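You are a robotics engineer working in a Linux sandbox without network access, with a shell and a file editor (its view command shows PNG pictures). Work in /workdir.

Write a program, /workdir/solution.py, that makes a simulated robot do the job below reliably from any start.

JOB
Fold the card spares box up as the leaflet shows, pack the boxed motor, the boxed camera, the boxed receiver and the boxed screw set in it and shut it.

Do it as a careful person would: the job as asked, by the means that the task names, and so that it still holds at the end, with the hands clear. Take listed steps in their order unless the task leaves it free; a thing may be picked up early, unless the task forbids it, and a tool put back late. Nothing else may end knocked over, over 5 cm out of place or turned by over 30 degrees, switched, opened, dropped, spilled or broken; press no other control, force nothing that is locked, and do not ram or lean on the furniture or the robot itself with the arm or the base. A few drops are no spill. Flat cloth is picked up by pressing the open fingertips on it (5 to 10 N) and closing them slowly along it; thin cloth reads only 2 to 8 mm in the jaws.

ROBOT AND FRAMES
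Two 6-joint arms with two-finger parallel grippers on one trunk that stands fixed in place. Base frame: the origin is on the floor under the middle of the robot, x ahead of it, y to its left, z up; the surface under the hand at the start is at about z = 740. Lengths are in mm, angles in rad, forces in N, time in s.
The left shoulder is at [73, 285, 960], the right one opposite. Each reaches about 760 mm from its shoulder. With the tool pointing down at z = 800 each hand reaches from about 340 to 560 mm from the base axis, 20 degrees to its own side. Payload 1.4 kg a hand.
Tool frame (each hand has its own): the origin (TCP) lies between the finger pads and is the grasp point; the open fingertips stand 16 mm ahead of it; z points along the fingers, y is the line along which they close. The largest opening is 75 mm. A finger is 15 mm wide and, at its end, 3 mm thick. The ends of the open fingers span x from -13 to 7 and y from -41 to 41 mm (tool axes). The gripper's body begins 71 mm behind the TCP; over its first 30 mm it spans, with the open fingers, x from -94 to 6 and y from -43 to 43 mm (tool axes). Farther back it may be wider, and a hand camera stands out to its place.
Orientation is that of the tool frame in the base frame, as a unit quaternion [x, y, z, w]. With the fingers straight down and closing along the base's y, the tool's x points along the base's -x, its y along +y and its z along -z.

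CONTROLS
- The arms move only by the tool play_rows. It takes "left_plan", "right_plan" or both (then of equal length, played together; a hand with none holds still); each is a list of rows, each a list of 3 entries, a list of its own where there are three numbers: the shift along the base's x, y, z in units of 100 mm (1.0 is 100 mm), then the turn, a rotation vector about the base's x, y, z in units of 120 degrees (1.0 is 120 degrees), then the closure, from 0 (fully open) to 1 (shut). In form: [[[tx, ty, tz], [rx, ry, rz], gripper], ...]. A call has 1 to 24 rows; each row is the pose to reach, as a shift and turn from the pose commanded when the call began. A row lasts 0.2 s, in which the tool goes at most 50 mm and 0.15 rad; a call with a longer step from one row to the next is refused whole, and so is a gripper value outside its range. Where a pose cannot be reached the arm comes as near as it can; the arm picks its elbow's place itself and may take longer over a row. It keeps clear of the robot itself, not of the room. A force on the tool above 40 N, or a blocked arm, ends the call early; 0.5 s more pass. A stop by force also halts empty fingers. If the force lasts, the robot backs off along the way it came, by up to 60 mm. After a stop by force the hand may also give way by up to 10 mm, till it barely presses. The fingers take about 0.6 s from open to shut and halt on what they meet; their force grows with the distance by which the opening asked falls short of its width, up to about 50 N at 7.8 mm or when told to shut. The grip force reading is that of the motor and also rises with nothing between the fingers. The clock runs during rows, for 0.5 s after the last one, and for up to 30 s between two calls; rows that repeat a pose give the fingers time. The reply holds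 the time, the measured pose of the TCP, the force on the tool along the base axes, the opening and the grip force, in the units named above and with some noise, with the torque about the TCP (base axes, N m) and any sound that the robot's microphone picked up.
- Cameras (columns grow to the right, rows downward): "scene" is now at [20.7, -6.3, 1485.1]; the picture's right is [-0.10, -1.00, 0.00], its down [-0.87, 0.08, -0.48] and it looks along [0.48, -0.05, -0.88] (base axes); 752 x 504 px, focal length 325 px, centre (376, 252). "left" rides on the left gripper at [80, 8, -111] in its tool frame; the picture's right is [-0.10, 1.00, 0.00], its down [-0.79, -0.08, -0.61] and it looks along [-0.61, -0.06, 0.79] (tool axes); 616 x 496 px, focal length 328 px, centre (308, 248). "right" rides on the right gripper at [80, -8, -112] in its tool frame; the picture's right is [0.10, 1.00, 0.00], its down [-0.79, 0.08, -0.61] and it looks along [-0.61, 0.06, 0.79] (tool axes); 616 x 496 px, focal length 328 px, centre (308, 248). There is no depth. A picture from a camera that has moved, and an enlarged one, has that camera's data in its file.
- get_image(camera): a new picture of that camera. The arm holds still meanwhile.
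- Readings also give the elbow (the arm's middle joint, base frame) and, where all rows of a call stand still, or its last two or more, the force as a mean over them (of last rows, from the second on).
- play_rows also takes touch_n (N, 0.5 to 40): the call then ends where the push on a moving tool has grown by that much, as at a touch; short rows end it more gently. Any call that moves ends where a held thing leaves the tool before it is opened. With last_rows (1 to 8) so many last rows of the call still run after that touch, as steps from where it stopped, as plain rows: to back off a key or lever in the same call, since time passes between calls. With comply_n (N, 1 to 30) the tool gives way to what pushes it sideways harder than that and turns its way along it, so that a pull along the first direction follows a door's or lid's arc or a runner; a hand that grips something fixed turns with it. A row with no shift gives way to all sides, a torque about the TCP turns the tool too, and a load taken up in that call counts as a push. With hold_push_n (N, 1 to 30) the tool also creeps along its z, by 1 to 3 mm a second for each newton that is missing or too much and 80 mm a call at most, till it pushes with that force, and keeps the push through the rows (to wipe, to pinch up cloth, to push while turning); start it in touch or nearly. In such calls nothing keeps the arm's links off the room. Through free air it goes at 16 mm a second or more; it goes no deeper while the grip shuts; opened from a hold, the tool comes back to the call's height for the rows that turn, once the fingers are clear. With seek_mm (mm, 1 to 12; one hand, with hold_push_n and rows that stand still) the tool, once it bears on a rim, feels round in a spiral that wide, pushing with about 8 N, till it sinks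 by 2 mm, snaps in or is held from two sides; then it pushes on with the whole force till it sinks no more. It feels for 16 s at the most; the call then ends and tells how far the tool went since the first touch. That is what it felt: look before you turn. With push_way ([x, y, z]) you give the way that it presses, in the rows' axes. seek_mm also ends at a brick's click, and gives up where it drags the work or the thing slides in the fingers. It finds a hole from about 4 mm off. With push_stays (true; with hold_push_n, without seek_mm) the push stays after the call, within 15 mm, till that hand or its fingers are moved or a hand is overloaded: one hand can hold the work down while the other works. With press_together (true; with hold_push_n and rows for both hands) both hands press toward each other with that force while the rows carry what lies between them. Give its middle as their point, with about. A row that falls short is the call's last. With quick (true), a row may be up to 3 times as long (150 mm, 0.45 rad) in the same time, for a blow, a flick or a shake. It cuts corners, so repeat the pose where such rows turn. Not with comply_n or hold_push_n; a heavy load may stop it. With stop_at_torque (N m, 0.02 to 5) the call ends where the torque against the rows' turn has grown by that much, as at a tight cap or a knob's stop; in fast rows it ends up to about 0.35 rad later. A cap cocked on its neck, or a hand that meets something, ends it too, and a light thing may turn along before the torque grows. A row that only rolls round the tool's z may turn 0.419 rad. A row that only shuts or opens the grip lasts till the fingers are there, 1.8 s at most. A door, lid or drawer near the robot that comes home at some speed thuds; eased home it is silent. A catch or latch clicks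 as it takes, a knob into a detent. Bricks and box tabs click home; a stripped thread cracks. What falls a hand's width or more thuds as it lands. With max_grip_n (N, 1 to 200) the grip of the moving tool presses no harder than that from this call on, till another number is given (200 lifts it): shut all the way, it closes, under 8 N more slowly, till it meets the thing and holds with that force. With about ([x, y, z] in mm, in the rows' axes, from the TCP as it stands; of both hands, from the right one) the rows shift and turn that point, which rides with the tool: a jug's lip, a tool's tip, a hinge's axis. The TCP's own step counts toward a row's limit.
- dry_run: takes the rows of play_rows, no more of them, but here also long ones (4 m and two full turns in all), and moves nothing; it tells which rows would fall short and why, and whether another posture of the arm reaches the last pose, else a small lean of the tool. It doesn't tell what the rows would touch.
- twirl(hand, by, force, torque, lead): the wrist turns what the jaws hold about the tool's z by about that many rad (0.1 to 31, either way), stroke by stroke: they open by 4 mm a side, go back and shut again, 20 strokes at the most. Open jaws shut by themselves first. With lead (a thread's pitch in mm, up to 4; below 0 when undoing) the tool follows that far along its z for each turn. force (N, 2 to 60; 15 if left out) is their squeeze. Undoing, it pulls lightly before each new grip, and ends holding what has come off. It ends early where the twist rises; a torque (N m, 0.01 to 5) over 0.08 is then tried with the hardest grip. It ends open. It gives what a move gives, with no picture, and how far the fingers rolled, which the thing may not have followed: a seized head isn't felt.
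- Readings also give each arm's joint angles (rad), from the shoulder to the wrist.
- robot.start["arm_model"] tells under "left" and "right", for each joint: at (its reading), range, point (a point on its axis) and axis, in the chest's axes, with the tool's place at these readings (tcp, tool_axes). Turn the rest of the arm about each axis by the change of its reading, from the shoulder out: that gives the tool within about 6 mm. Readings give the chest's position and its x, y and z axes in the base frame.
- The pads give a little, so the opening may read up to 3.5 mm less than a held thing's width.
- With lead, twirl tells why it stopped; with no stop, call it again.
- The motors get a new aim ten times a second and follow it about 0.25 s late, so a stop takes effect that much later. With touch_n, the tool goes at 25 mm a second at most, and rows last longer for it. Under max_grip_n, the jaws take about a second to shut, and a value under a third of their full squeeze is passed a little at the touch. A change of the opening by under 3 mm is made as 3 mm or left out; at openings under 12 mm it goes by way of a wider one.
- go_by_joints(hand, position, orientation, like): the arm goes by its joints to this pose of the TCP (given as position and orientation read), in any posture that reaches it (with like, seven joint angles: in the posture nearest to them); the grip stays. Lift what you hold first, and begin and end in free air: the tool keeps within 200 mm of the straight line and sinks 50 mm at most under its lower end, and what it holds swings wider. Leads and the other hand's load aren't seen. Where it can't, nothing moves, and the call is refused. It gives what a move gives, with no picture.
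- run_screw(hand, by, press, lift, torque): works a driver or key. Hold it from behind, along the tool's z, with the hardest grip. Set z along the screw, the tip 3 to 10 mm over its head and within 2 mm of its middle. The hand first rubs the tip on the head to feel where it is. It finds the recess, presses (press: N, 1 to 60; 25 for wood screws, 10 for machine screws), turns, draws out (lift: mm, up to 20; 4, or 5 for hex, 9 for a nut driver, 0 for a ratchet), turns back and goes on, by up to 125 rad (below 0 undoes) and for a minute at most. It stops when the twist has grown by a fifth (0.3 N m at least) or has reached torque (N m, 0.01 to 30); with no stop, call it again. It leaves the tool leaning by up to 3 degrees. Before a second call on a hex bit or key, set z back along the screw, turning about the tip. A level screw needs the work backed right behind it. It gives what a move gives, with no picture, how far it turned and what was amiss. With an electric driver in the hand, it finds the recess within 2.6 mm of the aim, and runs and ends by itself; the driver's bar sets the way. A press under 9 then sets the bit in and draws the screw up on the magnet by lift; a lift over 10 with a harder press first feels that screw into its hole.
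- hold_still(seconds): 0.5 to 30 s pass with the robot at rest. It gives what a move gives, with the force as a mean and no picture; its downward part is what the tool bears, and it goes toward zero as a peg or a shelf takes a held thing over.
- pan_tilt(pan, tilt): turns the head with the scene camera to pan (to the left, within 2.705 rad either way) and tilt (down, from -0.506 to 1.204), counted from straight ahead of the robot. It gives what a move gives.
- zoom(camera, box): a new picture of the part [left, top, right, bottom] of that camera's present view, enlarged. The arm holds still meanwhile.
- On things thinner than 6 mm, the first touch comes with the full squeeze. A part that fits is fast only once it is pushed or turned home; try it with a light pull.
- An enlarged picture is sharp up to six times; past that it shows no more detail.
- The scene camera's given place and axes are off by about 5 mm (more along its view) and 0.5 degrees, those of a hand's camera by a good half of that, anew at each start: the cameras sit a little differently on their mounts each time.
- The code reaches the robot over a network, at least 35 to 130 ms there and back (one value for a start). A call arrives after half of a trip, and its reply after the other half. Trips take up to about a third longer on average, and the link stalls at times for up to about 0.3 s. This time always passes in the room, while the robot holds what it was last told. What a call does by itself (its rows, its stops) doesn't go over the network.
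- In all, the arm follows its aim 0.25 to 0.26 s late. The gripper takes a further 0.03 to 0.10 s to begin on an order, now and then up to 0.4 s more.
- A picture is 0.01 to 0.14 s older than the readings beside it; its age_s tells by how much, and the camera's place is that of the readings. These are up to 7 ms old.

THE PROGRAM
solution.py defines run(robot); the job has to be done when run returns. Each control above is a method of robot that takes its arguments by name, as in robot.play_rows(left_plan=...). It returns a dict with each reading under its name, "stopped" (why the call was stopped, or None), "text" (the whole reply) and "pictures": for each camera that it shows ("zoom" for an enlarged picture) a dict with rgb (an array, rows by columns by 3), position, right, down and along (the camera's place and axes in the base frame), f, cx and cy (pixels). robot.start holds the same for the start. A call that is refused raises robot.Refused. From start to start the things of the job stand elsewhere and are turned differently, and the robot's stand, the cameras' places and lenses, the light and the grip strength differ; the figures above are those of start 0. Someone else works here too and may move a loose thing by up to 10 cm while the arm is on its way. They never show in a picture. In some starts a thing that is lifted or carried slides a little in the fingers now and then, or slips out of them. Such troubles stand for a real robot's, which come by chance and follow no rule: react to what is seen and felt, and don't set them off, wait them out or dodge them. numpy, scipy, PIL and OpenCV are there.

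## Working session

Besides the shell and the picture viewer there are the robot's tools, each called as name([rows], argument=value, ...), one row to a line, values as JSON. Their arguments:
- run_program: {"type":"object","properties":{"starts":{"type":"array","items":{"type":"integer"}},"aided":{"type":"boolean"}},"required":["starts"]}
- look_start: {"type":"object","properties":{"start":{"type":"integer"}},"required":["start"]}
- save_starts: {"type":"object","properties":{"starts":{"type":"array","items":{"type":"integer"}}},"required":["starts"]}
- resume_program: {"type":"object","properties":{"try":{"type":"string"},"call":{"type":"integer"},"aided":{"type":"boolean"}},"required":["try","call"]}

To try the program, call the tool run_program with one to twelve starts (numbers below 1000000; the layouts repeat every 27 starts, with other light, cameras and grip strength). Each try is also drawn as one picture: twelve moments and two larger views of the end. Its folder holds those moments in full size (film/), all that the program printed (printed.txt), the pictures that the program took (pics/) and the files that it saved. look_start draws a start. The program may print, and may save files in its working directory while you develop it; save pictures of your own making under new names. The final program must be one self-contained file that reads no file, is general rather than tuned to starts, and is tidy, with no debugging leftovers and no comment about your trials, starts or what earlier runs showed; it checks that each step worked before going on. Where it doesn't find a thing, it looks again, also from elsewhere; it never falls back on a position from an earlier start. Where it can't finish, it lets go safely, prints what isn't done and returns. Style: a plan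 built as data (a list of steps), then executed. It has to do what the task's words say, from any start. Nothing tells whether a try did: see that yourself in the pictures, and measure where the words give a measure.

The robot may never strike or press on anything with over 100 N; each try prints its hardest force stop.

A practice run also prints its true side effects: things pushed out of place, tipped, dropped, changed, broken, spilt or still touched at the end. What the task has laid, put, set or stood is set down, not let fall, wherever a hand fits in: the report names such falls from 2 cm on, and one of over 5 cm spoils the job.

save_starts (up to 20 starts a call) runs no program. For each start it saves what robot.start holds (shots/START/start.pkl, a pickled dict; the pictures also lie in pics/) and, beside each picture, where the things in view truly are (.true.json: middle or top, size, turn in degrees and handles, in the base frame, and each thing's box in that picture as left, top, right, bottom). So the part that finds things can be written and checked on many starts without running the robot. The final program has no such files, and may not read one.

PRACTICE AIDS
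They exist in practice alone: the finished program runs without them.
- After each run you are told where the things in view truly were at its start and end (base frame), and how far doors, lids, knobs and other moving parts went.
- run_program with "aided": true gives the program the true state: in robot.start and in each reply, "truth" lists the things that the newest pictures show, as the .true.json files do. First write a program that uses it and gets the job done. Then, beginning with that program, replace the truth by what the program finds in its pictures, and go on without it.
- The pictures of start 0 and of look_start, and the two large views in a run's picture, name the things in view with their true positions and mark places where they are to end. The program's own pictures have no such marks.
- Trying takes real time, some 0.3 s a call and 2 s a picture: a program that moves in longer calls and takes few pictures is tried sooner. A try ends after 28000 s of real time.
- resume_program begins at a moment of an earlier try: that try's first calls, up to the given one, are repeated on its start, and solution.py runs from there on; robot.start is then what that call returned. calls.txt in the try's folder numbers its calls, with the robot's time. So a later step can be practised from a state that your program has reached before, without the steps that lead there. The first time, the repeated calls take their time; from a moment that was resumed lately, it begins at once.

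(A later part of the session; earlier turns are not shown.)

run_program(starts=[282,283,284,285,286,287,288,289,290,291,292,293], aided=false)

```text
start 282: the program ran to its end; ended at 1228 s after 454 calls; force stops 0; side effects: none; picture: runs/089_start282/film.png
truly, at the start (base frame, mm): card spares box middle [375.0, 120.0, 741.0], turned -112.0 degrees; boxed motor middle [260.0, -130.0, 759.0], turned -81.0 degrees; card spares box inside top [376.0, 120.0, 743.0], turned -112.0 degrees; boxed camera middle [280.0, -218.0, 758.0], turned -73.0 degrees; boxed receiver middle [350.0, -111.0, 754.0], turned -81.0 degrees; boxed screw set middle [371.0, -199.0, 755.0], turned -73.0 degrees; card spares box right front ear middle [236.0, 49.0, 741.0], turned to -0.0 degrees (shut 90.0, open 0.0); card spares box right side middle [330.0, 10.0, 741.0], turned to 0.0 degrees (shut 90.0, open 0.0); card spares box front wall middle [283.0, 158.0, 741.0], turned to -0.0 degrees (shut 90.0, open 0.0); card spares box wall top middle [259.0, 168.0, 741.0], turned to -0.0 degrees (shut 90.0, open 0.0); card spares box inner wall middle [235.0, 177.0, 741.0], turned to 0.0 degrees (shut 90.0, open 0.0); card spares box right back ear middle [421.0, -27.0, 741.0], turned to 0.0 degrees (shut 90.0, open 0.0); order tray middle [315.0, -164.0, 745.0], turned -77.0 degrees; card spares box back wall middle [467.0, 83.0, 741.0], turned to -0.0 degrees (shut 90.0, open 0.0); card spares box left front ear middle [326.0, 269.0, 741.0], turned to -0.0 degrees (shut 90.0, open 0.0); card spares box left side middle [420.0, 231.0, 741.0], turned to 0.0 degrees (shut 90.0, open 0.0)
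truly, at the end (base frame, mm): card spares box middle [364.0, 109.0, 741.0], turned -82.0 degrees; card spares box inside top [365.0, 109.0, 743.0], turned -82.0 degrees; boxed receiver middle [396.0, 154.0, 753.0], turned -83.0 degrees; boxed screw set middle [406.0, 79.0, 754.0], turned -83.0 degrees; card spares box left lid wing middle [356.0, 201.0, 768.0], turned to 88.0 degrees (shut 90.0, open 0.0); card spares box left side middle [350.0, 205.0, 764.0], turned to 90.0 degrees (shut 90.0, open 0.0); card spares box left front ear middle [282.0, 166.0, 764.0], turned to 89.6 degrees (shut 90.0, open 0.0); card spares box left back ear middle [427.0, 189.0, 764.0], turned to 89.4 degrees (shut 90.0, open 0.0); order tray middle [315.0, -164.0, 745.0], turned -77.0 degrees; card spares box wall top middle [291.0, 99.0, 786.0], turned to 95.0 degrees (shut 90.0, open 0.0); card spares box lid middle [371.0, 110.0, 785.0], turned to 94.1 degrees (shut 90.0, open 0.0); card spares box lid flap middle [298.0, 100.0, 765.0], turned to 83.9 degrees (shut 90.0, open 0.0); card spares box inner wall middle [294.0, 99.0, 764.0], turned to 85.5 degrees (shut 90.0, open 0.0); card spares box front wall middle [287.0, 99.0, 764.0], turned to 89.4 degrees (shut 90.0, open 0.0); landing pad middle [557.0, -313.0, 764.0], its own corners [[566.0, -319.0, 741.0], [483.0, -225.0, 750.0], [546.0, -262.0, 830.0], [661.0, -427.0, 741.0]], 19% lying open; card spares box back wall middle [441.0, 120.0, 764.0], turned to 87.3 degrees (shut 90.0, open 0.0)
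truly, parts that move: card spares box right front ear turns from 90 (shut) to 0 (open) degrees: -0 at the start, -26.2 to 154.9 on the way, 89.6 at the end; card spares box right side turns from 90 (shut) to 0 (open) degrees: 0 at the start, -0.1 to 147 on the way, 89.8 at the end; card spares box front wall turns from 90 (shut) to 0 (open) degrees: -0 at the start, -0 to 99.3 on the way, 89.4 at the end; card spares box wall top turns from 90 (shut) to 0 (open) degrees: -0 at the start, -0 to 97.4 on the way, 95 at the end; card spares box inner wall turns from 90 (shut) to 0 (open) degrees: 0 at the start, 0 to 108.3 on the way, 85.5 at the end; card spares box right back ear turns from 90 (shut) to 0 (open) degrees: 0 at the start, -26.7 to 168.1 on the way, 89.4 at the end; card spares box back wall turns from 90 (shut) to 0 (open) degrees: -0 at the start, -0 to 90.7 on the way, 87.3 at the end; card spares box left front ear turns from 90 (shut) to 0 (open) degrees: -0 at the start, -23 to 139.9 on the way, 89.6 at the end
The box is folded, packed and shut.

start 283: the program ran to its end; ended at 1202 s after 462 calls; force stops 0; side effects: none; picture: runs/089_start283/film.png
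truly, at the start (base frame, mm): card spares box middle [395.0, 168.0, 741.0], turned -79.0 degrees; boxed motor middle [300.0, -58.0, 759.0], turned -91.0 degrees; card spares box inside top [396.0, 168.0, 743.0], turned -79.0 degrees; boxed camera middle [304.0, -147.0, 758.0], turned -84.0 degrees; boxed receiver middle [392.0, -55.0, 754.0], turned -91.0 degrees; boxed screw set middle [396.0, -145.0, 755.0], turned -83.0 degrees; card spares box front wall middle [297.0, 150.0, 741.0], turned to -0.0 degrees (shut 90.0, open 0.0); order tray middle [348.0, -101.0, 745.0], turned -87.0 degrees; card spares box wall top middle [272.0, 145.0, 741.0], turned to -0.0 degrees (shut 90.0, open 0.0); card spares box inner wall middle [247.0, 140.0, 741.0], turned to 0.0 degrees (shut 90.0, open 0.0); card spares box left side middle [373.0, 285.0, 741.0], turned to 0.0 degrees (shut 90.0, open 0.0); card spares box left front ear middle [273.0, 266.0, 741.0], turned to -0.0 degrees (shut 90.0, open 0.0); card spares box right side middle [417.0, 51.0, 741.0], turned to 0.0 degrees (shut 90.0, open 0.0); card spares box back wall middle [492.0, 186.0, 741.0], turned to -0.0 degrees (shut 90.0, open 0.0); card spares box right front ear middle [317.0, 32.0, 741.0], turned to -0.0 degrees (shut 90.0, open 0.0); card spares box left back ear middle [470.0, 303.0, 741.0], turned to 0.0 degrees (shut 90.0, open 0.0)
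truly, at the end (base frame, mm): card spares box middle [372.0, 157.0, 742.0], turned -79.0 degrees; boxed motor middle [343.0, 191.0, 758.0], turned -79.0 degrees; card spares box inside top [373.0, 157.0, 743.0], turned -79.0 degrees; boxed receiver middle [403.0, 201.0, 753.0], turned -79.0 degrees; boxed screw set middle [418.0, 130.0, 754.0], turned -79.0 degrees; card spares box left side middle [353.0, 251.0, 764.0], turned to 90.1 degrees (shut 90.0, open 0.0); card spares box left lid wing middle [359.0, 249.0, 766.0], turned to 87.7 degrees (shut 90.0, open 0.0); card spares box left front ear middle [287.0, 209.0, 764.0], turned to 89.6 degrees (shut 90.0, open 0.0); card spares box left back ear middle [430.0, 241.0, 764.0], turned to 89.4 degrees (shut 90.0, open 0.0); card spares box wall top middle [300.0, 142.0, 786.0], turned to 95.1 degrees (shut 90.0, open 0.0); card spares box lid middle [379.0, 158.0, 783.0], turned to 95.3 degrees (shut 90.0, open 0.0); card spares box inner wall middle [303.0, 143.0, 764.0], turned to 85.5 degrees (shut 90.0, open 0.0); card spares box front wall middle [296.0, 142.0, 764.0], turned to 89.4 degrees (shut 90.0, open 0.0); card spares box lid flap middle [307.0, 144.0, 762.0], turned to 82.5 degrees (shut 90.0, open 0.0); card spares box back wall middle [448.0, 172.0, 764.0], turned to 87.3 degrees (shut 90.0, open 0.0); landing pad middle [557.0, -263.0, 764.0], its own corners [[566.0, -269.0, 741.0], [483.0, -175.0, 750.0], [546.0, -212.0, 830.0], [661.0, -377.0, 741.0]], 19% lying open
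truly, parts that move: card spares box front wall turns from 90 (shut) to 0 (open) degrees: -0 at the start, -0 to 98.1 on the way, 89.4 at the end; card spares box wall top turns from 90 (shut) to 0 (open) degrees: -0 at the start, -0 to 97.7 on the way, 95.1 at the end; card spares box inner wall turns from 90 (shut) to 0 (open) degrees: 0 at the start, 0 to 109.5 on the way, 85.5 at the end; card spares box left side turns from 90 (shut) to 0 (open) degrees: 0 at the start, 0 to 146.2 on the way, 90.1 at the end; card spares box left front ear turns from 90 (shut) to 0 (open) degrees: -0 at the start, -23.7 to 144.1 on the way, 89.6 at the end; card spares box right side turns from 90 (shut) to 0 (open) degrees: 0 at the start, 0 to 147.6 on the way, 89.8 at the end; card spares box back wall turns from 90 (shut) to 0 (open) degrees: -0 at the start, -0 to 90.7 on the way, 87.3 at the end; card spares box right front ear turns from 90 (shut) to 0 (open) degrees: -0 at the start, -27.8 to 159.8 on the way, 89.6 at the end
The box is folded, packed and shut.

start 284: the program ran to its end; ended at 1214 s after 464 calls; force stops 0; side effects: none; picture: runs/089_start284/film.png
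truly, at the start (base frame, mm): card spares box middle [431.0, 114.0, 741.0], turned -85.0 degrees; boxed motor middle [316.0, -97.0, 759.0], turned -92.0 degrees; card spares box inside top [433.0, 114.0, 743.0], turned -85.0 degrees; boxed camera middle [319.0, -187.0, 758.0], turned -85.0 degrees; boxed receiver middle [408.0, -96.0, 754.0], turned -92.0 degrees; boxed screw set middle [411.0, -186.0, 755.0], turned -85.0 degrees; card spares box wall top middle [306.0, 104.0, 741.0], turned to -0.0 degrees (shut 90.0, open 0.0); card spares box front wall middle [332.0, 106.0, 741.0], turned to -0.0 degrees (shut 90.0, open 0.0); card spares box inner wall middle [281.0, 101.0, 741.0], turned to 0.0 degrees (shut 90.0, open 0.0); card spares box left front ear middle [320.0, 224.0, 741.0], turned to -0.0 degrees (shut 90.0, open 0.0); order tray middle [364.0, -141.0, 745.0], turned -89.0 degrees; card spares box left side middle [421.0, 233.0, 741.0], turned to 0.0 degrees (shut 90.0, open 0.0); card spares box right front ear middle [340.0, -13.0, 741.0], turned to -0.0 degrees (shut 90.0, open 0.0); card spares box right side middle [441.0, -5.0, 741.0], turned to 0.0 degrees (shut 90.0, open 0.0); card spares box back wall middle [530.0, 123.0, 741.0], turned to -0.0 degrees (shut 90.0, open 0.0); card spares box left back ear middle [519.0, 241.0, 741.0], turned to 0.0 degrees (shut 90.0, open 0.0)
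truly, at the end (base frame, mm): card spares box middle [369.0, 115.0, 741.0], turned -85.0 degrees; boxed motor middle [344.0, 152.0, 758.0], turned -84.0 degrees; card spares box inside top [371.0, 115.0, 743.0], turned -85.0 degrees; boxed receiver middle [403.0, 157.0, 753.0], turned -85.0 degrees; boxed screw set middle [409.0, 82.0, 754.0], turned -85.0 degrees; card spares box left side middle [360.0, 211.0, 764.0], turned to 89.9 degrees (shut 90.0, open 0.0); card spares box left lid wing middle [365.0, 207.0, 766.0], turned to 88.3 degrees (shut 90.0, open 0.0); card spares box left front ear middle [290.0, 176.0, 764.0], turned to 89.6 degrees (shut 90.0, open 0.0); card spares box left back ear middle [436.0, 193.0, 764.0], turned to 89.4 degrees (shut 90.0, open 0.0); card spares box wall top middle [296.0, 108.0, 786.0], turned to 95.0 degrees (shut 90.0, open 0.0); card spares box lid middle [376.0, 116.0, 783.0], turned to 95.3 degrees (shut 90.0, open 0.0); order tray middle [364.0, -141.0, 745.0], turned -89.0 degrees; card spares box inner wall middle [299.0, 108.0, 764.0], turned to 85.5 degrees (shut 90.0, open 0.0); card spares box front wall middle [293.0, 108.0, 764.0], turned to 89.4 degrees (shut 90.0, open 0.0); card spares box lid flap middle [304.0, 109.0, 762.0], turned to 82.6 degrees (shut 90.0, open 0.0); card spares box back wall middle [446.0, 122.0, 764.0], turned to 87.4 degrees (shut 90.0, open 0.0)
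truly, parts that move: card spares box wall top turns from 90 (shut) to 0 (open) degrees: -0 at the start, -0 to 97.7 on the way, 95 at the end; card spares box front wall turns from 90 (shut) to 0 (open) degrees: -0 at the start, -0 to 95 on the way, 89.4 at the end; card spares box inner wall turns from 90 (shut) to 0 (open) degrees: 0 at the start, 0 to 108.5 on the way, 85.5 at the end; card spares box left front ear turns from 90 (shut) to 0 (open) degrees: -0 at the start, -22.1 to 142.3 on the way, 89.6 at the end; card spares box left side turns from 90 (shut) to 0 (open) degrees: 0 at the start, 0 to 145.6 on the way, 89.9 at the end; card spares box right front ear turns from 90 (shut) to 0 (open) degrees: -0 at the start, -27.1 to 157.8 on the way, 89.6 at the end; card spares box right side turns from 90 (shut) to 0 (open) degrees: 0 at the start, 0 to 147.3 on the way, 89.8 at the end; card spares box back wall turns from 90 (shut) to 0 (open) degrees: -0 at the start, -0 to 90.7 on the way, 87.4 at the end
The box is folded, packed and shut.

start 285: the program ran to its end; ended at 1307 s after 483 calls; force stops 0; side effects: none; picture: runs/089_start285/film.png
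truly, at the start (base frame, mm): card spares box middle [432.0, 197.0, 741.0], turned -103.0 degrees; boxed motor middle [334.0, -89.0, 759.0], turned -89.0 degrees; card spares box inside top [434.0, 197.0, 743.0], turned -103.0 degrees; boxed camera middle [342.0, -178.0, 758.0], turned -81.0 degrees; boxed receiver middle [425.0, -82.0, 754.0], turned -88.0 degrees; boxed screw set middle [434.0, -172.0, 755.0], turned -81.0 degrees; order tray middle [384.0, -130.0, 745.0], turned -85.0 degrees; card spares box wall top middle [310.0, 226.0, 741.0], turned to -0.0 degrees (shut 90.0, open 0.0); card spares box inner wall middle [285.0, 231.0, 741.0], turned to 0.0 degrees (shut 90.0, open 0.0); card spares box right front ear middle [306.0, 104.0, 741.0], turned to -0.0 degrees (shut 90.0, open 0.0); card spares box front wall middle [335.0, 220.0, 741.0], turned to -0.0 degrees (shut 90.0, open 0.0); card spares box right side middle [405.0, 81.0, 741.0], turned to 0.0 degrees (shut 90.0, open 0.0); card spares box left front ear middle [360.0, 336.0, 741.0], turned to -0.0 degrees (shut 90.0, open 0.0); card spares box left side middle [459.0, 313.0, 741.0], turned to 0.0 degrees (shut 90.0, open 0.0); card spares box right back ear middle [501.0, 59.0, 741.0], turned to 0.0 degrees (shut 90.0, open 0.0); card spares box back wall middle [529.0, 175.0, 741.0], turned to -0.0 degrees (shut 90.0, open 0.0)
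truly, at the end (base frame, mm): card spares box middle [364.0, 133.0, 741.0], turned -83.0 degrees; card spares box inside top [366.0, 133.0, 743.0], turned -83.0 degrees; boxed receiver middle [396.0, 177.0, 753.0], turned -83.0 degrees; card spares box left side middle [352.0, 229.0, 764.0], turned to 90.3 degrees (shut 90.0, open 0.0); card spares box left lid wing middle [358.0, 226.0, 766.0], turned to 87.9 degrees (shut 90.0, open 0.0); card spares box left front ear middle [283.0, 192.0, 764.0], turned to 89.6 degrees (shut 90.0, open 0.0); card spares box left back ear middle [428.0, 212.0, 764.0], turned to 89.4 degrees (shut 90.0, open 0.0); card spares box wall top middle [291.0, 124.0, 786.0], turned to 95.0 degrees (shut 90.0, open 0.0); card spares box lid middle [371.0, 134.0, 783.0], turned to 95.3 degrees (shut 90.0, open 0.0); card spares box inner wall middle [294.0, 125.0, 764.0], turned to 85.5 degrees (shut 90.0, open 0.0); card spares box front wall middle [288.0, 124.0, 764.0], turned to 89.5 degrees (shut 90.0, open 0.0); card spares box lid flap middle [299.0, 125.0, 762.0], turned to 82.6 degrees (shut 90.0, open 0.0); card spares box back wall middle [441.0, 142.0, 764.0], turned to 87.4 degrees (shut 90.0, open 0.0); order tray middle [384.0, -130.0, 745.0], turned -85.0 degrees; card spares box right front ear middle [299.0, 57.0, 764.0], turned to 89.6 degrees (shut 90.0, open 0.0); card spares box right back ear middle [445.0, 71.0, 764.0], turned to 89.4 degrees (shut 90.0, open 0.0)
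truly, parts that move: card spares box wall top turns from 90 (shut) to 0 (open) degrees: -0 at the start, -0 to 97.2 on the way, 95 at the end; card spares box inner wall turns from 90 (shut) to 0 (open) degrees: 0 at the start, 0 to 108.2 on the way, 85.5 at the end; card spares box right front ear turns from 90 (shut) to 0 (open) degrees: -0 at the start, -25.5 to 158.7 on the way, 89.6 at the end; card spares box front wall turns from 90 (shut) to 0 (open) degrees: -0 at the start, -0 to 95.8 on the way, 89.5 at the end; card spares box right side turns from 90 (shut) to 0 (open) degrees: 0 at the start, 0 to 146.8 on the way, 89.8 at the end; card spares box left front ear turns from 90 (shut) to 0 (open) degrees: -0 at the start, -21.2 to 140.2 on the way, 89.6 at the end; card spares box left side turns from 90 (shut) to 0 (open) degrees: 0 at the start, 0 to 145.3 on the way, 90.3 at the end; card spares box right back ear turns from 90 (shut) to 0 (open) degrees: 0 at the start, -26 to 166.6 on the way, 89.4 at the end
lay the blank straight: the fingertips did not catch the blank's edges
lay the blank straight: the fingertips did not catch the blank's edges
The box is folded, packed and shut.

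start 286: the program ran to its end; ended at 1205 s after 448 calls; force stops 0; side effects: none; picture: runs/089_start286/film.png
truly, at the start (base frame, mm): card spares box middle [453.0, 171.0, 741.0], turned -73.0 degrees; boxed motor middle [362.0, -69.0, 759.0], turned -96.0 degrees; card spares box inside top [454.0, 171.0, 743.0], turned -73.0 degrees; boxed camera middle [359.0, -158.0, 758.0], turned -89.0 degrees; boxed receiver middle [454.0, -74.0, 754.0], turned -96.0 degrees; boxed screw set middle [450.0, -164.0, 755.0], turned -89.0 degrees; card spares box inner wall middle [309.0, 127.0, 741.0], turned to 0.0 degrees (shut 90.0, open 0.0); card spares box wall top middle [333.0, 134.0, 741.0], turned to -0.0 degrees (shut 90.0, open 0.0); card spares box front wall middle [358.0, 142.0, 741.0], turned to -0.0 degrees (shut 90.0, open 0.0); order tray middle [406.0, -116.0, 745.0], turned -92.0 degrees; card spares box right front ear middle [390.0, 27.0, 741.0], turned to -0.0 degrees (shut 90.0, open 0.0); card spares box left front ear middle [321.0, 255.0, 741.0], turned to -0.0 degrees (shut 90.0, open 0.0); card spares box right side middle [487.0, 57.0, 741.0], turned to 0.0 degrees (shut 90.0, open 0.0); card spares box left side middle [418.0, 285.0, 741.0], turned to 0.0 degrees (shut 90.0, open 0.0); card spares box back wall middle [548.0, 199.0, 741.0], turned to -0.0 degrees (shut 90.0, open 0.0); landing pad middle [607.0, -263.0, 764.0], its own corners [[616.0, -269.0, 741.0], [533.0, -175.0, 750.0], [596.0, -212.0, 830.0], [711.0, -377.0, 741.0]], 19% lying open
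truly, at the end (base frame, mm): card spares box middle [367.0, 142.0, 741.0], turned -82.0 degrees; card spares box inside top [369.0, 142.0, 743.0], turned -82.0 degrees; boxed receiver middle [401.0, 187.0, 753.0], turned -82.0 degrees; boxed screw set middle [410.0, 110.0, 754.0], turned -82.0 degrees; card spares box left side middle [353.0, 238.0, 764.0], turned to 90.1 degrees (shut 90.0, open 0.0); card spares box left lid wing middle [359.0, 235.0, 767.0], turned to 87.8 degrees (shut 90.0, open 0.0); card spares box left back ear middle [430.0, 223.0, 764.0], turned to 89.4 degrees (shut 90.0, open 0.0); card spares box wall top middle [294.0, 132.0, 786.0], turned to 94.9 degrees (shut 90.0, open 0.0); card spares box lid middle [374.0, 143.0, 784.0], turned to 94.7 degrees (shut 90.0, open 0.0); card spares box lid flap middle [302.0, 133.0, 763.0], turned to 83.2 degrees (shut 90.0, open 0.0); card spares box inner wall middle [297.0, 132.0, 764.0], turned to 85.6 degrees (shut 90.0, open 0.0); card spares box front wall middle [291.0, 132.0, 764.0], turned to 89.4 degrees (shut 90.0, open 0.0); card spares box back wall middle [444.0, 153.0, 764.0], turned to 87.3 degrees (shut 90.0, open 0.0); order tray middle [406.0, -116.0, 745.0], turned -92.0 degrees; card spares box right front ear middle [304.0, 65.0, 764.0], turned to 89.6 degrees (shut 90.0, open 0.0); card spares box right back ear middle [449.0, 82.0, 764.0], turned to 89.4 degrees (shut 90.0, open 0.0)
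truly, parts that move: card spares box inner wall turns from 90 (shut) to 0 (open) degrees: 0 at the start, 0 to 108.6 on the way, 85.6 at the end; card spares box wall top turns from 90 (shut) to 0 (open) degrees: -0 at the start, -0 to 97.8 on the way, 94.9 at the end; card spares box front wall turns from 90 (shut) to 0 (open) degrees: -0 at the start, -0 to 96.5 on the way, 89.4 at the end; card spares box right front ear turns from 90 (shut) to 0 (open) degrees: -0 at the start, -24.5 to 155.8 on the way, 89.6 at the end; card spares box left front ear turns from 90 (shut) to 0 (open) degrees: -0 at the start, -19.9 to 140.4 on the way, 89.6 at the end; card spares box right side turns from 90 (shut) to 0 (open) degrees: 0 at the start, 0 to 146.5 on the way, 89.8 at the end; card spares box left side turns from 90 (shut) to 0 (open) degrees: 0 at the start, 0 to 144.8 on the way, 90.1 at the end; card spares box back wall turns from 90 (shut) to 0 (open) degrees: -0 at the start, -0 to 90.6 on the way, 87.3 at the end
The box is folded, packed and shut.

start 287: the program ran to its end; ended at 1257 s after 483 calls; force stops 0; side effects: none; picture: runs/089_start287/film.png
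truly, at the start (base frame, mm): card spares box middle [386.0, 141.0, 741.0], turned -112.0 degrees; boxed motor middle [281.0, -133.0, 759.0], turned -88.0 degrees; card spares box inside top [387.0, 140.0, 743.0], turned -112.0 degrees; boxed camera middle [290.0, -222.0, 758.0], turned -81.0 degrees; boxed receiver middle [373.0, -126.0, 754.0], turned -88.0 degrees; boxed screw set middle [382.0, -215.0, 755.0], turned -81.0 degrees; card spares box right side middle [340.0, 31.0, 741.0], turned to 0.0 degrees (shut 90.0, open 0.0); card spares box right front ear middle [246.0, 70.0, 741.0], turned to -0.0 degrees (shut 90.0, open 0.0); card spares box front wall middle [294.0, 179.0, 741.0], turned to -0.0 degrees (shut 90.0, open 0.0); card spares box wall top middle [270.0, 189.0, 741.0], turned to -0.0 degrees (shut 90.0, open 0.0); card spares box inner wall middle [247.0, 198.0, 741.0], turned to 0.0 degrees (shut 90.0, open 0.0); card spares box right back ear middle [432.0, -6.0, 741.0], turned to 0.0 degrees (shut 90.0, open 0.0); card spares box back wall middle [478.0, 103.0, 741.0], turned to -0.0 degrees (shut 90.0, open 0.0); order tray middle [331.0, -174.0, 745.0], turned -84.0 degrees; card spares box left side middle [431.0, 251.0, 741.0], turned to 0.0 degrees (shut 90.0, open 0.0); card spares box left front ear middle [337.0, 290.0, 741.0], turned to -0.0 degrees (shut 90.0, open 0.0)
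truly, at the end (base frame, mm): card spares box middle [358.0, 90.0, 742.0], turned -88.0 degrees; card spares box inside top [359.0, 91.0, 743.0], turned -88.0 degrees; boxed receiver middle [392.0, 130.0, 753.0], turned -88.0 degrees; boxed screw set middle [394.0, 54.0, 754.0], turned -88.0 degrees; card spares box left side middle [354.0, 187.0, 764.0], turned to 90.0 degrees (shut 90.0, open 0.0); card spares box left lid wing middle [359.0, 183.0, 766.0], turned to 88.0 degrees (shut 90.0, open 0.0); card spares box left front ear middle [282.0, 156.0, 764.0], turned to 89.6 degrees (shut 90.0, open 0.0); order tray middle [330.0, -178.0, 745.0], turned -86.0 degrees; card spares box left back ear middle [428.0, 164.0, 764.0], turned to 89.4 degrees (shut 90.0, open 0.0); card spares box wall top middle [284.0, 88.0, 786.0], turned to 95.1 degrees (shut 90.0, open 0.0); card spares box lid middle [365.0, 91.0, 783.0], turned to 95.3 degrees (shut 90.0, open 0.0); card spares box inner wall middle [287.0, 88.0, 764.0], turned to 85.5 degrees (shut 90.0, open 0.0); card spares box front wall middle [281.0, 88.0, 764.0], turned to 89.4 degrees (shut 90.0, open 0.0); card spares box lid flap middle [292.0, 88.0, 762.0], turned to 82.5 degrees (shut 90.0, open 0.0); landing pad middle [558.0, -313.0, 764.0], its own corners [[566.0, -319.0, 741.0], [483.0, -225.0, 750.0], [546.0, -262.0, 830.0], [661.0, -427.0, 741.0]], 19% lying open; card spares box back wall middle [435.0, 93.0, 764.0], turned to 87.4 degrees (shut 90.0, open 0.0)
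truly, parts that move: card spares box right side turns from 90 (shut) to 0 (open) degrees: 0 at the start, 0 to 147.2 on the way, 89.8 at the end; card spares box right front ear turns from 90 (shut) to 0 (open) degrees: -0 at the start, -26.7 to 156 on the way, 89.6 at the end; card spares box front wall turns from 90 (shut) to 0 (open) degrees: -0 at the start, -0 to 96.8 on the way, 89.4 at the end; card spares box wall top turns from 90 (shut) to 0 (open) degrees: -0 at the start, -0 to 97.8 on the way, 95.1 at the end; card spares box inner wall turns from 90 (shut) to 0 (open) degrees: 0 at the start, 0 to 109.3 on the way, 85.5 at the end; card spares box right back ear turns from 90 (shut) to 0 (open) degrees: 0 at the start, -27.2 to 170.8 on the way, 89.4 at the end; card spares box back wall turns from 90 (shut) to 0 (open) degrees: -0 at the start, -0 to 90.7 on the way, 87.4 at the end; card spares box left side turns from 90 (shut) to 0 (open) degrees: 0 at the start, 0 to 146.2 on the way, 90 at the end
The box is folded, packed and shut.

start 288: the program ran to its end; ended at 1208 s after 457 calls; force stops 0; side effects: none; picture: runs/089_start288/film.png
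truly, at the start (base frame, mm): card spares box middle [478.0, 154.0, 741.0], turned -83.0 degrees; boxed motor middle [397.0, -89.0, 759.0], turned -95.0 degrees; card spares box inside top [480.0, 155.0, 743.0], turned -83.0 degrees; boxed camera middle [395.0, -179.0, 758.0], turned -88.0 degrees; boxed receiver middle [489.0, -94.0, 754.0], turned -95.0 degrees; boxed screw set middle [486.0, -184.0, 755.0], turned -88.0 degrees; card spares box inner wall middle [329.0, 135.0, 741.0], turned to 0.0 degrees (shut 90.0, open 0.0); card spares box wall top middle [354.0, 138.0, 741.0], turned to -0.0 degrees (shut 90.0, open 0.0); card spares box front wall middle [379.0, 142.0, 741.0], turned to -0.0 degrees (shut 90.0, open 0.0); order tray middle [442.0, -137.0, 745.0], turned -92.0 degrees; card spares box right front ear middle [392.0, 23.0, 741.0], turned to -0.0 degrees (shut 90.0, open 0.0); card spares box left front ear middle [362.0, 259.0, 741.0], turned to -0.0 degrees (shut 90.0, open 0.0); card spares box right side middle [493.0, 36.0, 741.0], turned to 0.0 degrees (shut 90.0, open 0.0); card spares box left side middle [462.0, 273.0, 741.0], turned to 0.0 degrees (shut 90.0, open 0.0); card spares box back wall middle [576.0, 167.0, 741.0], turned to -0.0 degrees (shut 90.0, open 0.0); card spares box right back ear middle [591.0, 49.0, 741.0], turned to 0.0 degrees (shut 90.0, open 0.0)
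truly, at the end (base frame, mm): card spares box middle [377.0, 120.0, 741.0], turned -86.0 degrees; boxed motor middle [351.0, 155.0, 758.0], turned -86.0 degrees; card spares box inside top [378.0, 120.0, 743.0], turned -86.0 degrees; boxed receiver middle [411.0, 159.0, 753.0], turned -86.0 degrees; boxed screw set middle [416.0, 83.0, 754.0], turned -86.0 degrees; card spares box left side middle [369.0, 216.0, 764.0], turned to 90.1 degrees (shut 90.0, open 0.0); card spares box left lid wing middle [375.0, 212.0, 766.0], turned to 87.7 degrees (shut 90.0, open 0.0); card spares box left front ear middle [298.0, 182.0, 764.0], turned to 89.6 degrees (shut 90.0, open 0.0); card spares box left back ear middle [445.0, 196.0, 764.0], turned to 89.4 degrees (shut 90.0, open 0.0); card spares box wall top middle [303.0, 114.0, 786.0], turned to 93.1 degrees (shut 90.0, open 0.0); card spares box lid middle [384.0, 120.0, 783.0], turned to 95.2 degrees (shut 90.0, open 0.0); card spares box inner wall middle [307.0, 114.0, 764.0], turned to 87.5 degrees (shut 90.0, open 0.0); card spares box front wall middle [300.0, 114.0, 764.0], turned to 89.4 degrees (shut 90.0, open 0.0); card spares box lid flap middle [311.0, 115.0, 762.0], turned to 82.7 degrees (shut 90.0, open 0.0); order tray middle [440.0, -138.0, 745.0], turned -91.0 degrees; card spares box back wall middle [454.0, 125.0, 764.0], turned to 87.3 degrees (shut 90.0, open 0.0)
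truly, parts that move: card spares box inner wall turns from 90 (shut) to 0 (open) degrees: 0 at the start, 0 to 108.6 on the way, 87.5 at the end; card spares box wall top turns from 90 (shut) to 0 (open) degrees: -0 at the start, -0 to 97.6 on the way, 93.1 at the end; card spares box front wall turns from 90 (shut) to 0 (open) degrees: -0 at the start, -0 to 97.2 on the way, 89.4 at the end; card spares box right front ear turns from 90 (shut) to 0 (open) degrees: -0 at the start, -26.3 to 158.3 on the way, 89.6 at the end; card spares box left front ear turns from 90 (shut) to 0 (open) degrees: -0 at the start, -24.2 to 139.7 on the way, 89.6 at the end; card spares box right side turns from 90 (shut) to 0 (open) degrees: 0 at the start, 0 to 147.1 on the way, 89.6 at the end; card spares box left side turns from 90 (shut) to 0 (open) degrees: 0 at the start, 0 to 146.4 on the way, 90.1 at the end; card spares box back wall turns from 90 (shut) to 0 (open) degrees: -0 at the start, -0 to 90.6 on the way, 87.3 at the end
The box is folded, packed and shut.

start 289: the program ran to its end; ended at 1266 s after 467 calls; force stops 0; side effects: none; picture: runs/089_start289/film.png
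truly, at the start (base frame, mm): card spares box middle [457.0, 191.0, 741.0], turned -72.0 degrees; boxed motor middle [353.0, -53.0, 759.0], turned -101.0 degrees; card spares box inside top [458.0, 192.0, 743.0], turned -72.0 degrees; boxed camera middle [342.0, -142.0, 758.0], turned -93.0 degrees; boxed receiver middle [445.0, -66.0, 754.0], turned -101.0 degrees; boxed screw set middle [433.0, -156.0, 755.0], turned -93.0 degrees; card spares box front wall middle [362.0, 160.0, 741.0], turned to -0.0 degrees (shut 90.0, open 0.0); card spares box wall top middle [338.0, 151.0, 741.0], turned to -0.0 degrees (shut 90.0, open 0.0); card spares box left front ear middle [322.0, 272.0, 741.0], turned to -0.0 degrees (shut 90.0, open 0.0); card spares box inner wall middle [314.0, 143.0, 741.0], turned to 0.0 degrees (shut 90.0, open 0.0); order tray middle [393.0, -104.0, 745.0], turned -97.0 degrees; card spares box left side middle [419.0, 304.0, 741.0], turned to 0.0 degrees (shut 90.0, open 0.0); card spares box right front ear middle [398.0, 46.0, 741.0], turned to -0.0 degrees (shut 90.0, open 0.0); card spares box right side middle [494.0, 78.0, 741.0], turned to 0.0 degrees (shut 90.0, open 0.0); card spares box back wall middle [551.0, 222.0, 741.0], turned to -0.0 degrees (shut 90.0, open 0.0); card spares box left back ear middle [513.0, 335.0, 741.0], turned to 0.0 degrees (shut 90.0, open 0.0)
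truly, at the end (base frame, mm): card spares box middle [361.0, 163.0, 742.0], turned -77.0 degrees; card spares box inside top [363.0, 164.0, 743.0], turned -77.0 degrees; boxed receiver middle [390.0, 209.0, 753.0], turned -78.0 degrees; card spares box left lid wing middle [345.0, 254.0, 769.0], turned to 87.8 degrees (shut 90.0, open 0.0); card spares box left side middle [340.0, 257.0, 764.0], turned to 90.1 degrees (shut 90.0, open 0.0); card spares box left front ear middle [275.0, 213.0, 764.0], turned to 89.6 degrees (shut 90.0, open 0.0); card spares box left back ear middle [417.0, 249.0, 764.0], turned to 89.4 degrees (shut 90.0, open 0.0); card spares box lid middle [368.0, 165.0, 786.0], turned to 92.9 degrees (shut 90.0, open 0.0); card spares box wall top middle [290.0, 147.0, 786.0], turned to 95.1 degrees (shut 90.0, open 0.0); card spares box lid flap middle [297.0, 148.0, 768.0], turned to 85.1 degrees (shut 90.0, open 0.0); card spares box inner wall middle [293.0, 147.0, 764.0], turned to 85.5 degrees (shut 90.0, open 0.0); card spares box front wall middle [286.0, 146.0, 764.0], turned to 89.4 degrees (shut 90.0, open 0.0); card spares box back wall middle [437.0, 181.0, 764.0], turned to 87.2 degrees (shut 90.0, open 0.0); card spares box right front ear middle [305.0, 80.0, 764.0], turned to 89.6 degrees (shut 90.0, open 0.0); order tray middle [393.0, -104.0, 745.0], turned -97.0 degrees; card spares box right back ear middle [449.0, 110.0, 764.0], turned to 89.4 degrees (shut 90.0, open 0.0)
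truly, parts that move: card spares box front wall turns from 90 (shut) to 0 (open) degrees: -0 at the start, -0 to 97.5 on the way, 89.4 at the end; card spares box wall top turns from 90 (shut) to 0 (open) degrees: -0 at the start, -0.1 to 97.5 on the way, 95.1 at the end; card spares box left front ear turns from 90 (shut) to 0 (open) degrees: -0 at the start, -20.9 to 139.6 on the way, 89.6 at the end; card spares box inner wall turns from 90 (shut) to 0 (open) degrees: 0 at the start, 0 to 109 on the way, 85.5 at the end; card spares box left side turns from 90 (shut) to 0 (open) degrees: 0 at the start, 0 to 145.2 on the way, 90.1 at the end; card spares box right front ear turns from 90 (shut) to 0 (open) degrees: -0 at the start, -26.2 to 155.5 on the way, 89.6 at the end; card spares box right side turns from 90 (shut) to 0 (open) degrees: 0 at the start, 0 to 147 on the way, 89.8 at the end; card spares box back wall turns from 90 (shut) to 0 (open) degrees: -0 at the start, -0 to 90.6 on the way, 87.2 at the end
The box is folded, packed and shut.

start 290: the program ran to its end; ended at 1188 s after 449 calls; force stops 0; side effects: none; picture: runs/089_start290/film.png
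truly, at the start (base frame, mm): card spares box middle [363.0, 84.0, 741.0], turned -64.0 degrees; boxed motor middle [214.0, -157.0, 759.0], turned -88.0 degrees; card spares box inside top [365.0, 85.0, 743.0], turned -64.0 degrees; boxed camera middle [224.0, -247.0, 758.0], turned -80.0 degrees; boxed receiver middle [306.0, -149.0, 754.0], turned -87.0 degrees; boxed screw set middle [316.0, -238.0, 755.0], turned -80.0 degrees; card spares box wall top middle [250.0, 30.0, 741.0], turned to -0.0 degrees (shut 90.0, open 0.0); card spares box front wall middle [274.0, 41.0, 741.0], turned to -0.0 degrees (shut 90.0, open 0.0); card spares box inner wall middle [227.0, 19.0, 741.0], turned to 0.0 degrees (shut 90.0, open 0.0); card spares box right front ear middle [323.0, -67.0, 741.0], turned to -0.0 degrees (shut 90.0, open 0.0); card spares box left front ear middle [220.0, 147.0, 741.0], turned to -0.0 degrees (shut 90.0, open 0.0); order tray middle [265.0, -198.0, 745.0], turned -84.0 degrees; card spares box right side middle [415.0, -23.0, 741.0], turned to 0.0 degrees (shut 90.0, open 0.0); card spares box left side middle [311.0, 192.0, 741.0], turned to 0.0 degrees (shut 90.0, open 0.0); card spares box back wall middle [453.0, 127.0, 741.0], turned to -0.0 degrees (shut 90.0, open 0.0); landing pad middle [507.0, -363.0, 764.0], its own corners [[516.0, -369.0, 741.0], [433.0, -275.0, 750.0], [496.0, -312.0, 830.0], [611.0, -477.0, 741.0]], 19% lying open
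truly, at the end (base frame, mm): card spares box middle [360.0, 70.0, 741.0], turned -90.0 degrees; card spares box inside top [362.0, 70.0, 743.0], turned -90.0 degrees; boxed receiver middle [400.0, 107.0, 753.0], turned -91.0 degrees; boxed screw set middle [397.0, 32.0, 754.0], turned -90.0 degrees; order tray middle [268.0, -201.0, 745.0], turned -85.0 degrees; card spares box left side middle [361.0, 166.0, 764.0], turned to 89.8 degrees (shut 90.0, open 0.0); card spares box left lid wing middle [366.0, 162.0, 766.0], turned to 87.8 degrees (shut 90.0, open 0.0); card spares box left front ear middle [287.0, 138.0, 764.0], turned to 89.6 degrees (shut 90.0, open 0.0); landing pad middle [507.0, -363.0, 764.0], its own corners [[516.0, -369.0, 741.0], [433.0, -275.0, 750.0], [496.0, -312.0, 830.0], [611.0, -477.0, 741.0]], 19% lying open; card spares box left back ear middle [434.0, 141.0, 764.0], turned to 89.4 degrees (shut 90.0, open 0.0); card spares box wall top middle [287.0, 70.0, 786.0], turned to 94.5 degrees (shut 90.0, open 0.0); card spares box lid middle [368.0, 70.0, 783.0], turned to 95.3 degrees (shut 90.0, open 0.0); card spares box front wall middle [284.0, 70.0, 764.0], turned to 89.4 degrees (shut 90.0, open 0.0); card spares box inner wall middle [290.0, 70.0, 764.0], turned to 86.0 degrees (shut 90.0, open 0.0); card spares box lid flap middle [295.0, 70.0, 762.0], turned to 82.6 degrees (shut 90.0, open 0.0); blue club t-shirt middle [542.0, 526.0, 779.0], its own corners (two of the hem, then the upper outer ends) [[547.0, 607.0, 746.0], [565.0, 531.0, 745.0], [444.0, 510.0, 745.0], [615.0, 587.0, 747.0]], the middle of its top edge [489.0, 434.0, 746.0], 17% lying open
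truly, parts that move: card spares box wall top turns from 90 (shut) to 0 (open) degrees: -0 at the start, -0 to 97.6 on the way, 94.5 at the end; card spares box front wall turns from 90 (shut) to 0 (open) degrees: -0 at the start, -0 to 95.3 on the way, 89.4 at the end; card spares box inner wall turns from 90 (shut) to 0 (open) degrees: 0 at the start, 0 to 109.5 on the way, 86 at the end; card spares box right front ear turns from 90 (shut) to 0 (open) degrees: -0 at the start, -22.5 to 157.4 on the way, 89.6 at the end; card spares box left front ear turns from 90 (shut) to 0 (open) degrees: -0 at the start, -19.7 to 140.2 on the way, 89.6 at the end; card spares box right side turns from 90 (shut) to 0 (open) degrees: 0 at the start, 0 to 145.8 on the way, 89.8 at the end; card spares box left side turns from 90 (shut) to 0 (open) degrees: 0 at the start, 0 to 144.7 on the way, 89.8 at the end; card spares box back wall turns from 90 (shut) to 0 (open) degrees: -0 at the start, -0.1 to 90.6 on the way, 87.3 at the end
The box is folded, packed and shut.

start 291: the program ran to its end; ended at 1203 s after 461 calls; force stops 0; side effects: none; picture: runs/089_start291/film.png
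truly, at the start (base frame, mm): card spares box middle [414.0, 203.0, 741.0], turned -99.0 degrees; boxed motor middle [284.0, -38.0, 759.0], turned -101.0 degrees; card spares box inside top [416.0, 202.0, 743.0], turned -99.0 degrees; boxed camera middle [273.0, -127.0, 758.0], turned -93.0 degrees; boxed receiver middle [375.0, -51.0, 754.0], turned -101.0 degrees; boxed screw set middle [364.0, -141.0, 755.0], turned -93.0 degrees; card spares box front wall middle [316.0, 218.0, 741.0], turned to -0.0 degrees (shut 90.0, open 0.0); card spares box right front ear middle [294.0, 101.0, 741.0], turned to -0.0 degrees (shut 90.0, open 0.0); card spares box wall top middle [290.0, 223.0, 741.0], turned to -0.0 degrees (shut 90.0, open 0.0); card spares box right side middle [395.0, 85.0, 741.0], turned to 0.0 degrees (shut 90.0, open 0.0); card spares box inner wall middle [265.0, 227.0, 741.0], turned to 0.0 degrees (shut 90.0, open 0.0); card spares box back wall middle [512.0, 187.0, 741.0], turned to -0.0 degrees (shut 90.0, open 0.0); card spares box right back ear middle [492.0, 69.0, 741.0], turned to 0.0 degrees (shut 90.0, open 0.0); card spares box left front ear middle [333.0, 336.0, 741.0], turned to -0.0 degrees (shut 90.0, open 0.0); order tray middle [324.0, -89.0, 745.0], turned -97.0 degrees; card spares box left side middle [433.0, 320.0, 741.0], turned to 0.0 degrees (shut 90.0, open 0.0)
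truly, at the end (base frame, mm): card spares box middle [371.0, 179.0, 741.0], turned -76.0 degrees; card spares box inside top [372.0, 180.0, 743.0], turned -76.0 degrees; boxed receiver middle [398.0, 225.0, 753.0], turned -76.0 degrees; card spares box left side middle [347.0, 273.0, 764.0], turned to 90.2 degrees (shut 90.0, open 0.0); card spares box left lid wing middle [352.0, 270.0, 766.0], turned to 87.8 degrees (shut 90.0, open 0.0); card spares box left front ear middle [283.0, 227.0, 764.0], turned to 89.6 degrees (shut 90.0, open 0.0); card spares box left back ear middle [424.0, 267.0, 764.0], turned to 89.4 degrees (shut 90.0, open 0.0); card spares box wall top middle [300.0, 161.0, 786.0], turned to 95.0 degrees (shut 90.0, open 0.0); card spares box lid middle [378.0, 181.0, 783.0], turned to 95.3 degrees (shut 90.0, open 0.0); card spares box inner wall middle [303.0, 162.0, 764.0], turned to 85.5 degrees (shut 90.0, open 0.0); card spares box front wall middle [296.0, 160.0, 764.0], turned to 89.5 degrees (shut 90.0, open 0.0); card spares box lid flap middle [307.0, 163.0, 762.0], turned to 82.6 degrees (shut 90.0, open 0.0); card spares box back wall middle [446.0, 199.0, 764.0], turned to 87.4 degrees (shut 90.0, open 0.0); card spares box right front ear middle [317.0, 95.0, 764.0], turned to 89.6 degrees (shut 90.0, open 0.0); landing pad middle [557.0, -263.0, 764.0], its own corners [[566.0, -269.0, 741.0], [483.0, -175.0, 750.0], [546.0, -212.0, 830.0], [661.0, -377.0, 741.0]], 19% lying open; card spares box right back ear middle [460.0, 129.0, 764.0], turned to 89.4 degrees (shut 90.0, open 0.0)
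truly, parts that move: card spares box front wall turns from 90 (shut) to 0 (open) degrees: -0 at the start, -0 to 97.8 on the way, 89.5 at the end; card spares box right front ear turns from 90 (shut) to 0 (open) degrees: -0 at the start, -26.9 to 155.1 on the way, 89.6 at the end; card spares box wall top turns from 90 (shut) to 0 (open) degrees: -0 at the start, -0 to 98.2 on the way, 95 at the end; card spares box right side turns from 90 (shut) to 0 (open) degrees: 0 at the start, 0 to 147.2 on the way, 89.8 at the end; card spares box inner wall turns from 90 (shut) to 0 (open) degrees: 0 at the start, 0 to 109.2 on the way, 85.5 at the end; card spares box back wall turns from 90 (shut) to 0 (open) degrees: -0 at the start, -0 to 90.6 on the way, 87.4 at the end; card spares box right back ear turns from 90 (shut) to 0 (open) degrees: 0 at the start, -27.4 to 166.6 on the way, 89.4 at the end; card spares box left front ear turns from 90 (shut) to 0 (open) degrees: -0 at the start, -24.2 to 144.7 on the way, 89.6 at the end
The box is folded, packed and shut.

start 292: the program ran to its end; ended at 1183 s after 450 calls; force stops 0; side effects: none; picture: runs/089_start292/film.png
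truly, at the start (base frame, mm): card spares box middle [454.0, 147.0, 741.0], turned -114.0 degrees; boxed motor middle [320.0, -99.0, 759.0], turned -77.0 degrees; card spares box inside top [456.0, 147.0, 743.0], turned -114.0 degrees; boxed camera middle [346.0, -185.0, 758.0], turned -69.0 degrees; boxed receiver middle [409.0, -74.0, 754.0], turned -77.0 degrees; boxed screw set middle [435.0, -160.0, 755.0], turned -69.0 degrees; card spares box right front ear middle [313.0, 79.0, 741.0], turned to -0.0 degrees (shut 90.0, open 0.0); order tray middle [378.0, -129.0, 745.0], turned -73.0 degrees; card spares box wall top middle [339.0, 197.0, 741.0], turned to -0.0 degrees (shut 90.0, open 0.0); card spares box inner wall middle [316.0, 207.0, 741.0], turned to 0.0 degrees (shut 90.0, open 0.0); card spares box front wall middle [363.0, 187.0, 741.0], turned to -0.0 degrees (shut 90.0, open 0.0); card spares box right side middle [406.0, 38.0, 741.0], turned to 0.0 degrees (shut 90.0, open 0.0); card spares box left front ear middle [408.0, 297.0, 741.0], turned to -0.0 degrees (shut 90.0, open 0.0); card spares box right back ear middle [497.0, -1.0, 741.0], turned to 0.0 degrees (shut 90.0, open 0.0); card spares box left side middle [502.0, 257.0, 741.0], turned to 0.0 degrees (shut 90.0, open 0.0); card spares box back wall middle [545.0, 108.0, 741.0], turned to -0.0 degrees (shut 90.0, open 0.0)
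truly, at the end (base frame, mm): card spares box middle [371.0, 151.0, 742.0], turned -81.0 degrees; card spares box inside top [373.0, 152.0, 743.0], turned -81.0 degrees; boxed receiver middle [405.0, 196.0, 753.0], turned -81.0 degrees; boxed screw set middle [413.0, 121.0, 754.0], turned -81.0 degrees; card spares box left lid wing middle [362.0, 244.0, 767.0], turned to 87.7 degrees (shut 90.0, open 0.0); card spares box left side middle [356.0, 247.0, 764.0], turned to 90.1 degrees (shut 90.0, open 0.0); card spares box left front ear middle [288.0, 207.0, 764.0], turned to 89.6 degrees (shut 90.0, open 0.0); card spares box left back ear middle [433.0, 233.0, 764.0], turned to 89.4 degrees (shut 90.0, open 0.0); card spares box lid middle [378.0, 152.0, 784.0], turned to 94.6 degrees (shut 90.0, open 0.0); card spares box wall top middle [299.0, 140.0, 786.0], turned to 95.1 degrees (shut 90.0, open 0.0); card spares box lid flap middle [306.0, 141.0, 763.0], turned to 83.3 degrees (shut 90.0, open 0.0); card spares box inner wall middle [302.0, 140.0, 764.0], turned to 85.5 degrees (shut 90.0, open 0.0); card spares box front wall middle [295.0, 139.0, 764.0], turned to 89.4 degrees (shut 90.0, open 0.0); card spares box back wall middle [448.0, 163.0, 764.0], turned to 87.3 degrees (shut 90.0, open 0.0); order tray middle [378.0, -129.0, 745.0], turned -73.0 degrees; card spares box right front ear middle [309.0, 73.0, 764.0], turned to 89.6 degrees (shut 90.0, open 0.0)
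truly, parts that move: card spares box right front ear turns from 90 (shut) to 0 (open) degrees: -0 at the start, -26.7 to 157.7 on the way, 89.6 at the end; card spares box wall top turns from 90 (shut) to 0 (open) degrees: -0 at the start, -0 to 96.6 on the way, 95.1 at the end; card spares box inner wall turns from 90 (shut) to 0 (open) degrees: 0 at the start, 0 to 109.8 on the way, 85.5 at the end; card spares box front wall turns from 90 (shut) to 0 (open) degrees: -0 at the start, -0 to 97.6 on the way, 89.4 at the end; card spares box right side turns from 90 (shut) to 0 (open) degrees: 0 at the start, 0 to 147.2 on the way, 89.8 at the end; card spares box left front ear turns from 90 (shut) to 0 (open) degrees: -0 at the start, -24.2 to 140.9 on the way, 89.6 at the end; card spares box right back ear turns from 90 (shut) to 0 (open) degrees: 0 at the start, -27.2 to 172 on the way, 89.3 at the end; card spares box left side turns from 90 (shut) to 0 (open) degrees: 0 at the start, -0.1 to 146.4 on the way, 90.1 at the end
The box is folded, packed and shut.

start 293: the program ran to its end; ended at 1204 s after 449 calls; force stops 0; side effects: none; picture: runs/089_start293/film.png
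truly, at the start (base frame, mm): card spares box middle [451.0, 51.0, 741.0], turned -94.0 degrees; boxed motor middle [341.0, -156.0, 759.0], turned -106.0 degrees; card spares box inside top [453.0, 51.0, 743.0], turned -94.0 degrees; boxed camera middle [322.0, -244.0, 758.0], turned -99.0 degrees; boxed receiver middle [431.0, -178.0, 754.0], turned -106.0 degrees; boxed screw set middle [411.0, -266.0, 755.0], turned -99.0 degrees; order tray middle [376.0, -211.0, 745.0], turned -103.0 degrees; card spares box inner wall middle [301.0, 62.0, 741.0], turned to 0.0 degrees (shut 90.0, open 0.0); card spares box wall top middle [326.0, 61.0, 741.0], turned to -0.0 degrees (shut 90.0, open 0.0); card spares box front wall middle [352.0, 59.0, 741.0], turned to -0.0 degrees (shut 90.0, open 0.0); card spares box right front ear middle [341.0, -60.0, 741.0], turned to -0.0 degrees (shut 90.0, open 0.0); card spares box left front ear middle [359.0, 177.0, 741.0], turned to -0.0 degrees (shut 90.0, open 0.0); card spares box right side middle [442.0, -68.0, 741.0], turned to 0.0 degrees (shut 90.0, open 0.0); card spares box left side middle [460.0, 170.0, 741.0], turned to 0.0 degrees (shut 90.0, open 0.0); card spares box right back ear middle [540.0, -75.0, 741.0], turned to 0.0 degrees (shut 90.0, open 0.0); landing pad middle [607.0, -363.0, 764.0], its own corners [[616.0, -369.0, 741.0], [533.0, -275.0, 750.0], [596.0, -312.0, 830.0], [711.0, -477.0, 741.0]], 19% lying open
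truly, at the end (base frame, mm): card spares box middle [357.0, 66.0, 742.0], turned -89.0 degrees; card spares box inside top [359.0, 66.0, 743.0], turned -89.0 degrees; card spares box left side middle [356.0, 163.0, 764.0], turned to 89.9 degrees (shut 90.0, open 0.0); card spares box left lid wing middle [361.0, 159.0, 766.0], turned to 88.2 degrees (shut 90.0, open 0.0); card spares box left front ear middle [283.0, 133.0, 764.0], turned to 89.6 degrees (shut 90.0, open 0.0); order tray middle [376.0, -211.0, 745.0], turned -103.0 degrees; card spares box wall top middle [284.0, 65.0, 786.0], turned to 95.1 degrees (shut 90.0, open 0.0); card spares box lid middle [365.0, 66.0, 783.0], turned to 95.3 degrees (shut 90.0, open 0.0); card spares box front wall middle [281.0, 65.0, 764.0], turned to 89.4 degrees (shut 90.0, open 0.0); card spares box inner wall middle [287.0, 65.0, 764.0], turned to 85.4 degrees (shut 90.0, open 0.0); card spares box lid flap middle [292.0, 65.0, 762.0], turned to 82.5 degrees (shut 90.0, open 0.0); card spares box back wall middle [435.0, 68.0, 764.0], turned to 87.4 degrees (shut 90.0, open 0.0); landing pad middle [607.0, -363.0, 764.0], its own corners [[616.0, -369.0, 741.0], [533.0, -275.0, 750.0], [596.0, -312.0, 830.0], [711.0, -477.0, 741.0]], 19% lying open; card spares box right side middle [359.0, -30.0, 764.0], turned to 89.8 degrees (shut 90.0, open 0.0); card spares box right lid wing middle [364.0, -26.0, 766.0], turned to 87.7 degrees (shut 90.0, open 0.0); card spares box right back ear middle [432.0, -3.0, 764.0], turned to 89.4 degrees (shut 90.0, open 0.0)
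truly, parts that move: card spares box inner wall turns from 90 (shut) to 0 (open) degrees: 0 at the start, 0 to 108.6 on the way, 85.4 at the end; card spares box wall top turns from 90 (shut) to 0 (open) degrees: -0 at the start, -0 to 97.7 on the way, 95.1 at the end; card spares box front wall turns from 90 (shut) to 0 (open) degrees: -0 at the start, -0 to 94.8 on the way, 89.4 at the end; card spares box right front ear turns from 90 (shut) to 0 (open) degrees: -0 at the start, -25.3 to 153.4 on the way, 89.6 at the end; card spares box left front ear turns from 90 (shut) to 0 (open) degrees: -0 at the start, -20.8 to 139 on the way, 89.6 at the end; card spares box right side turns from 90 (shut) to 0 (open) degrees: 0 at the start, 0 to 146.8 on the way, 89.8 at the end; card spares box left side turns from 90 (shut) to 0 (open) degrees: 0 at the start, 0 to 145.1 on the way, 89.9 at the end; card spares box right back ear turns from 90 (shut) to 0 (open) degrees: 0 at the start, -25.8 to 168.5 on the way, 89.4 at the end
The box is folded, packed and shut.
```

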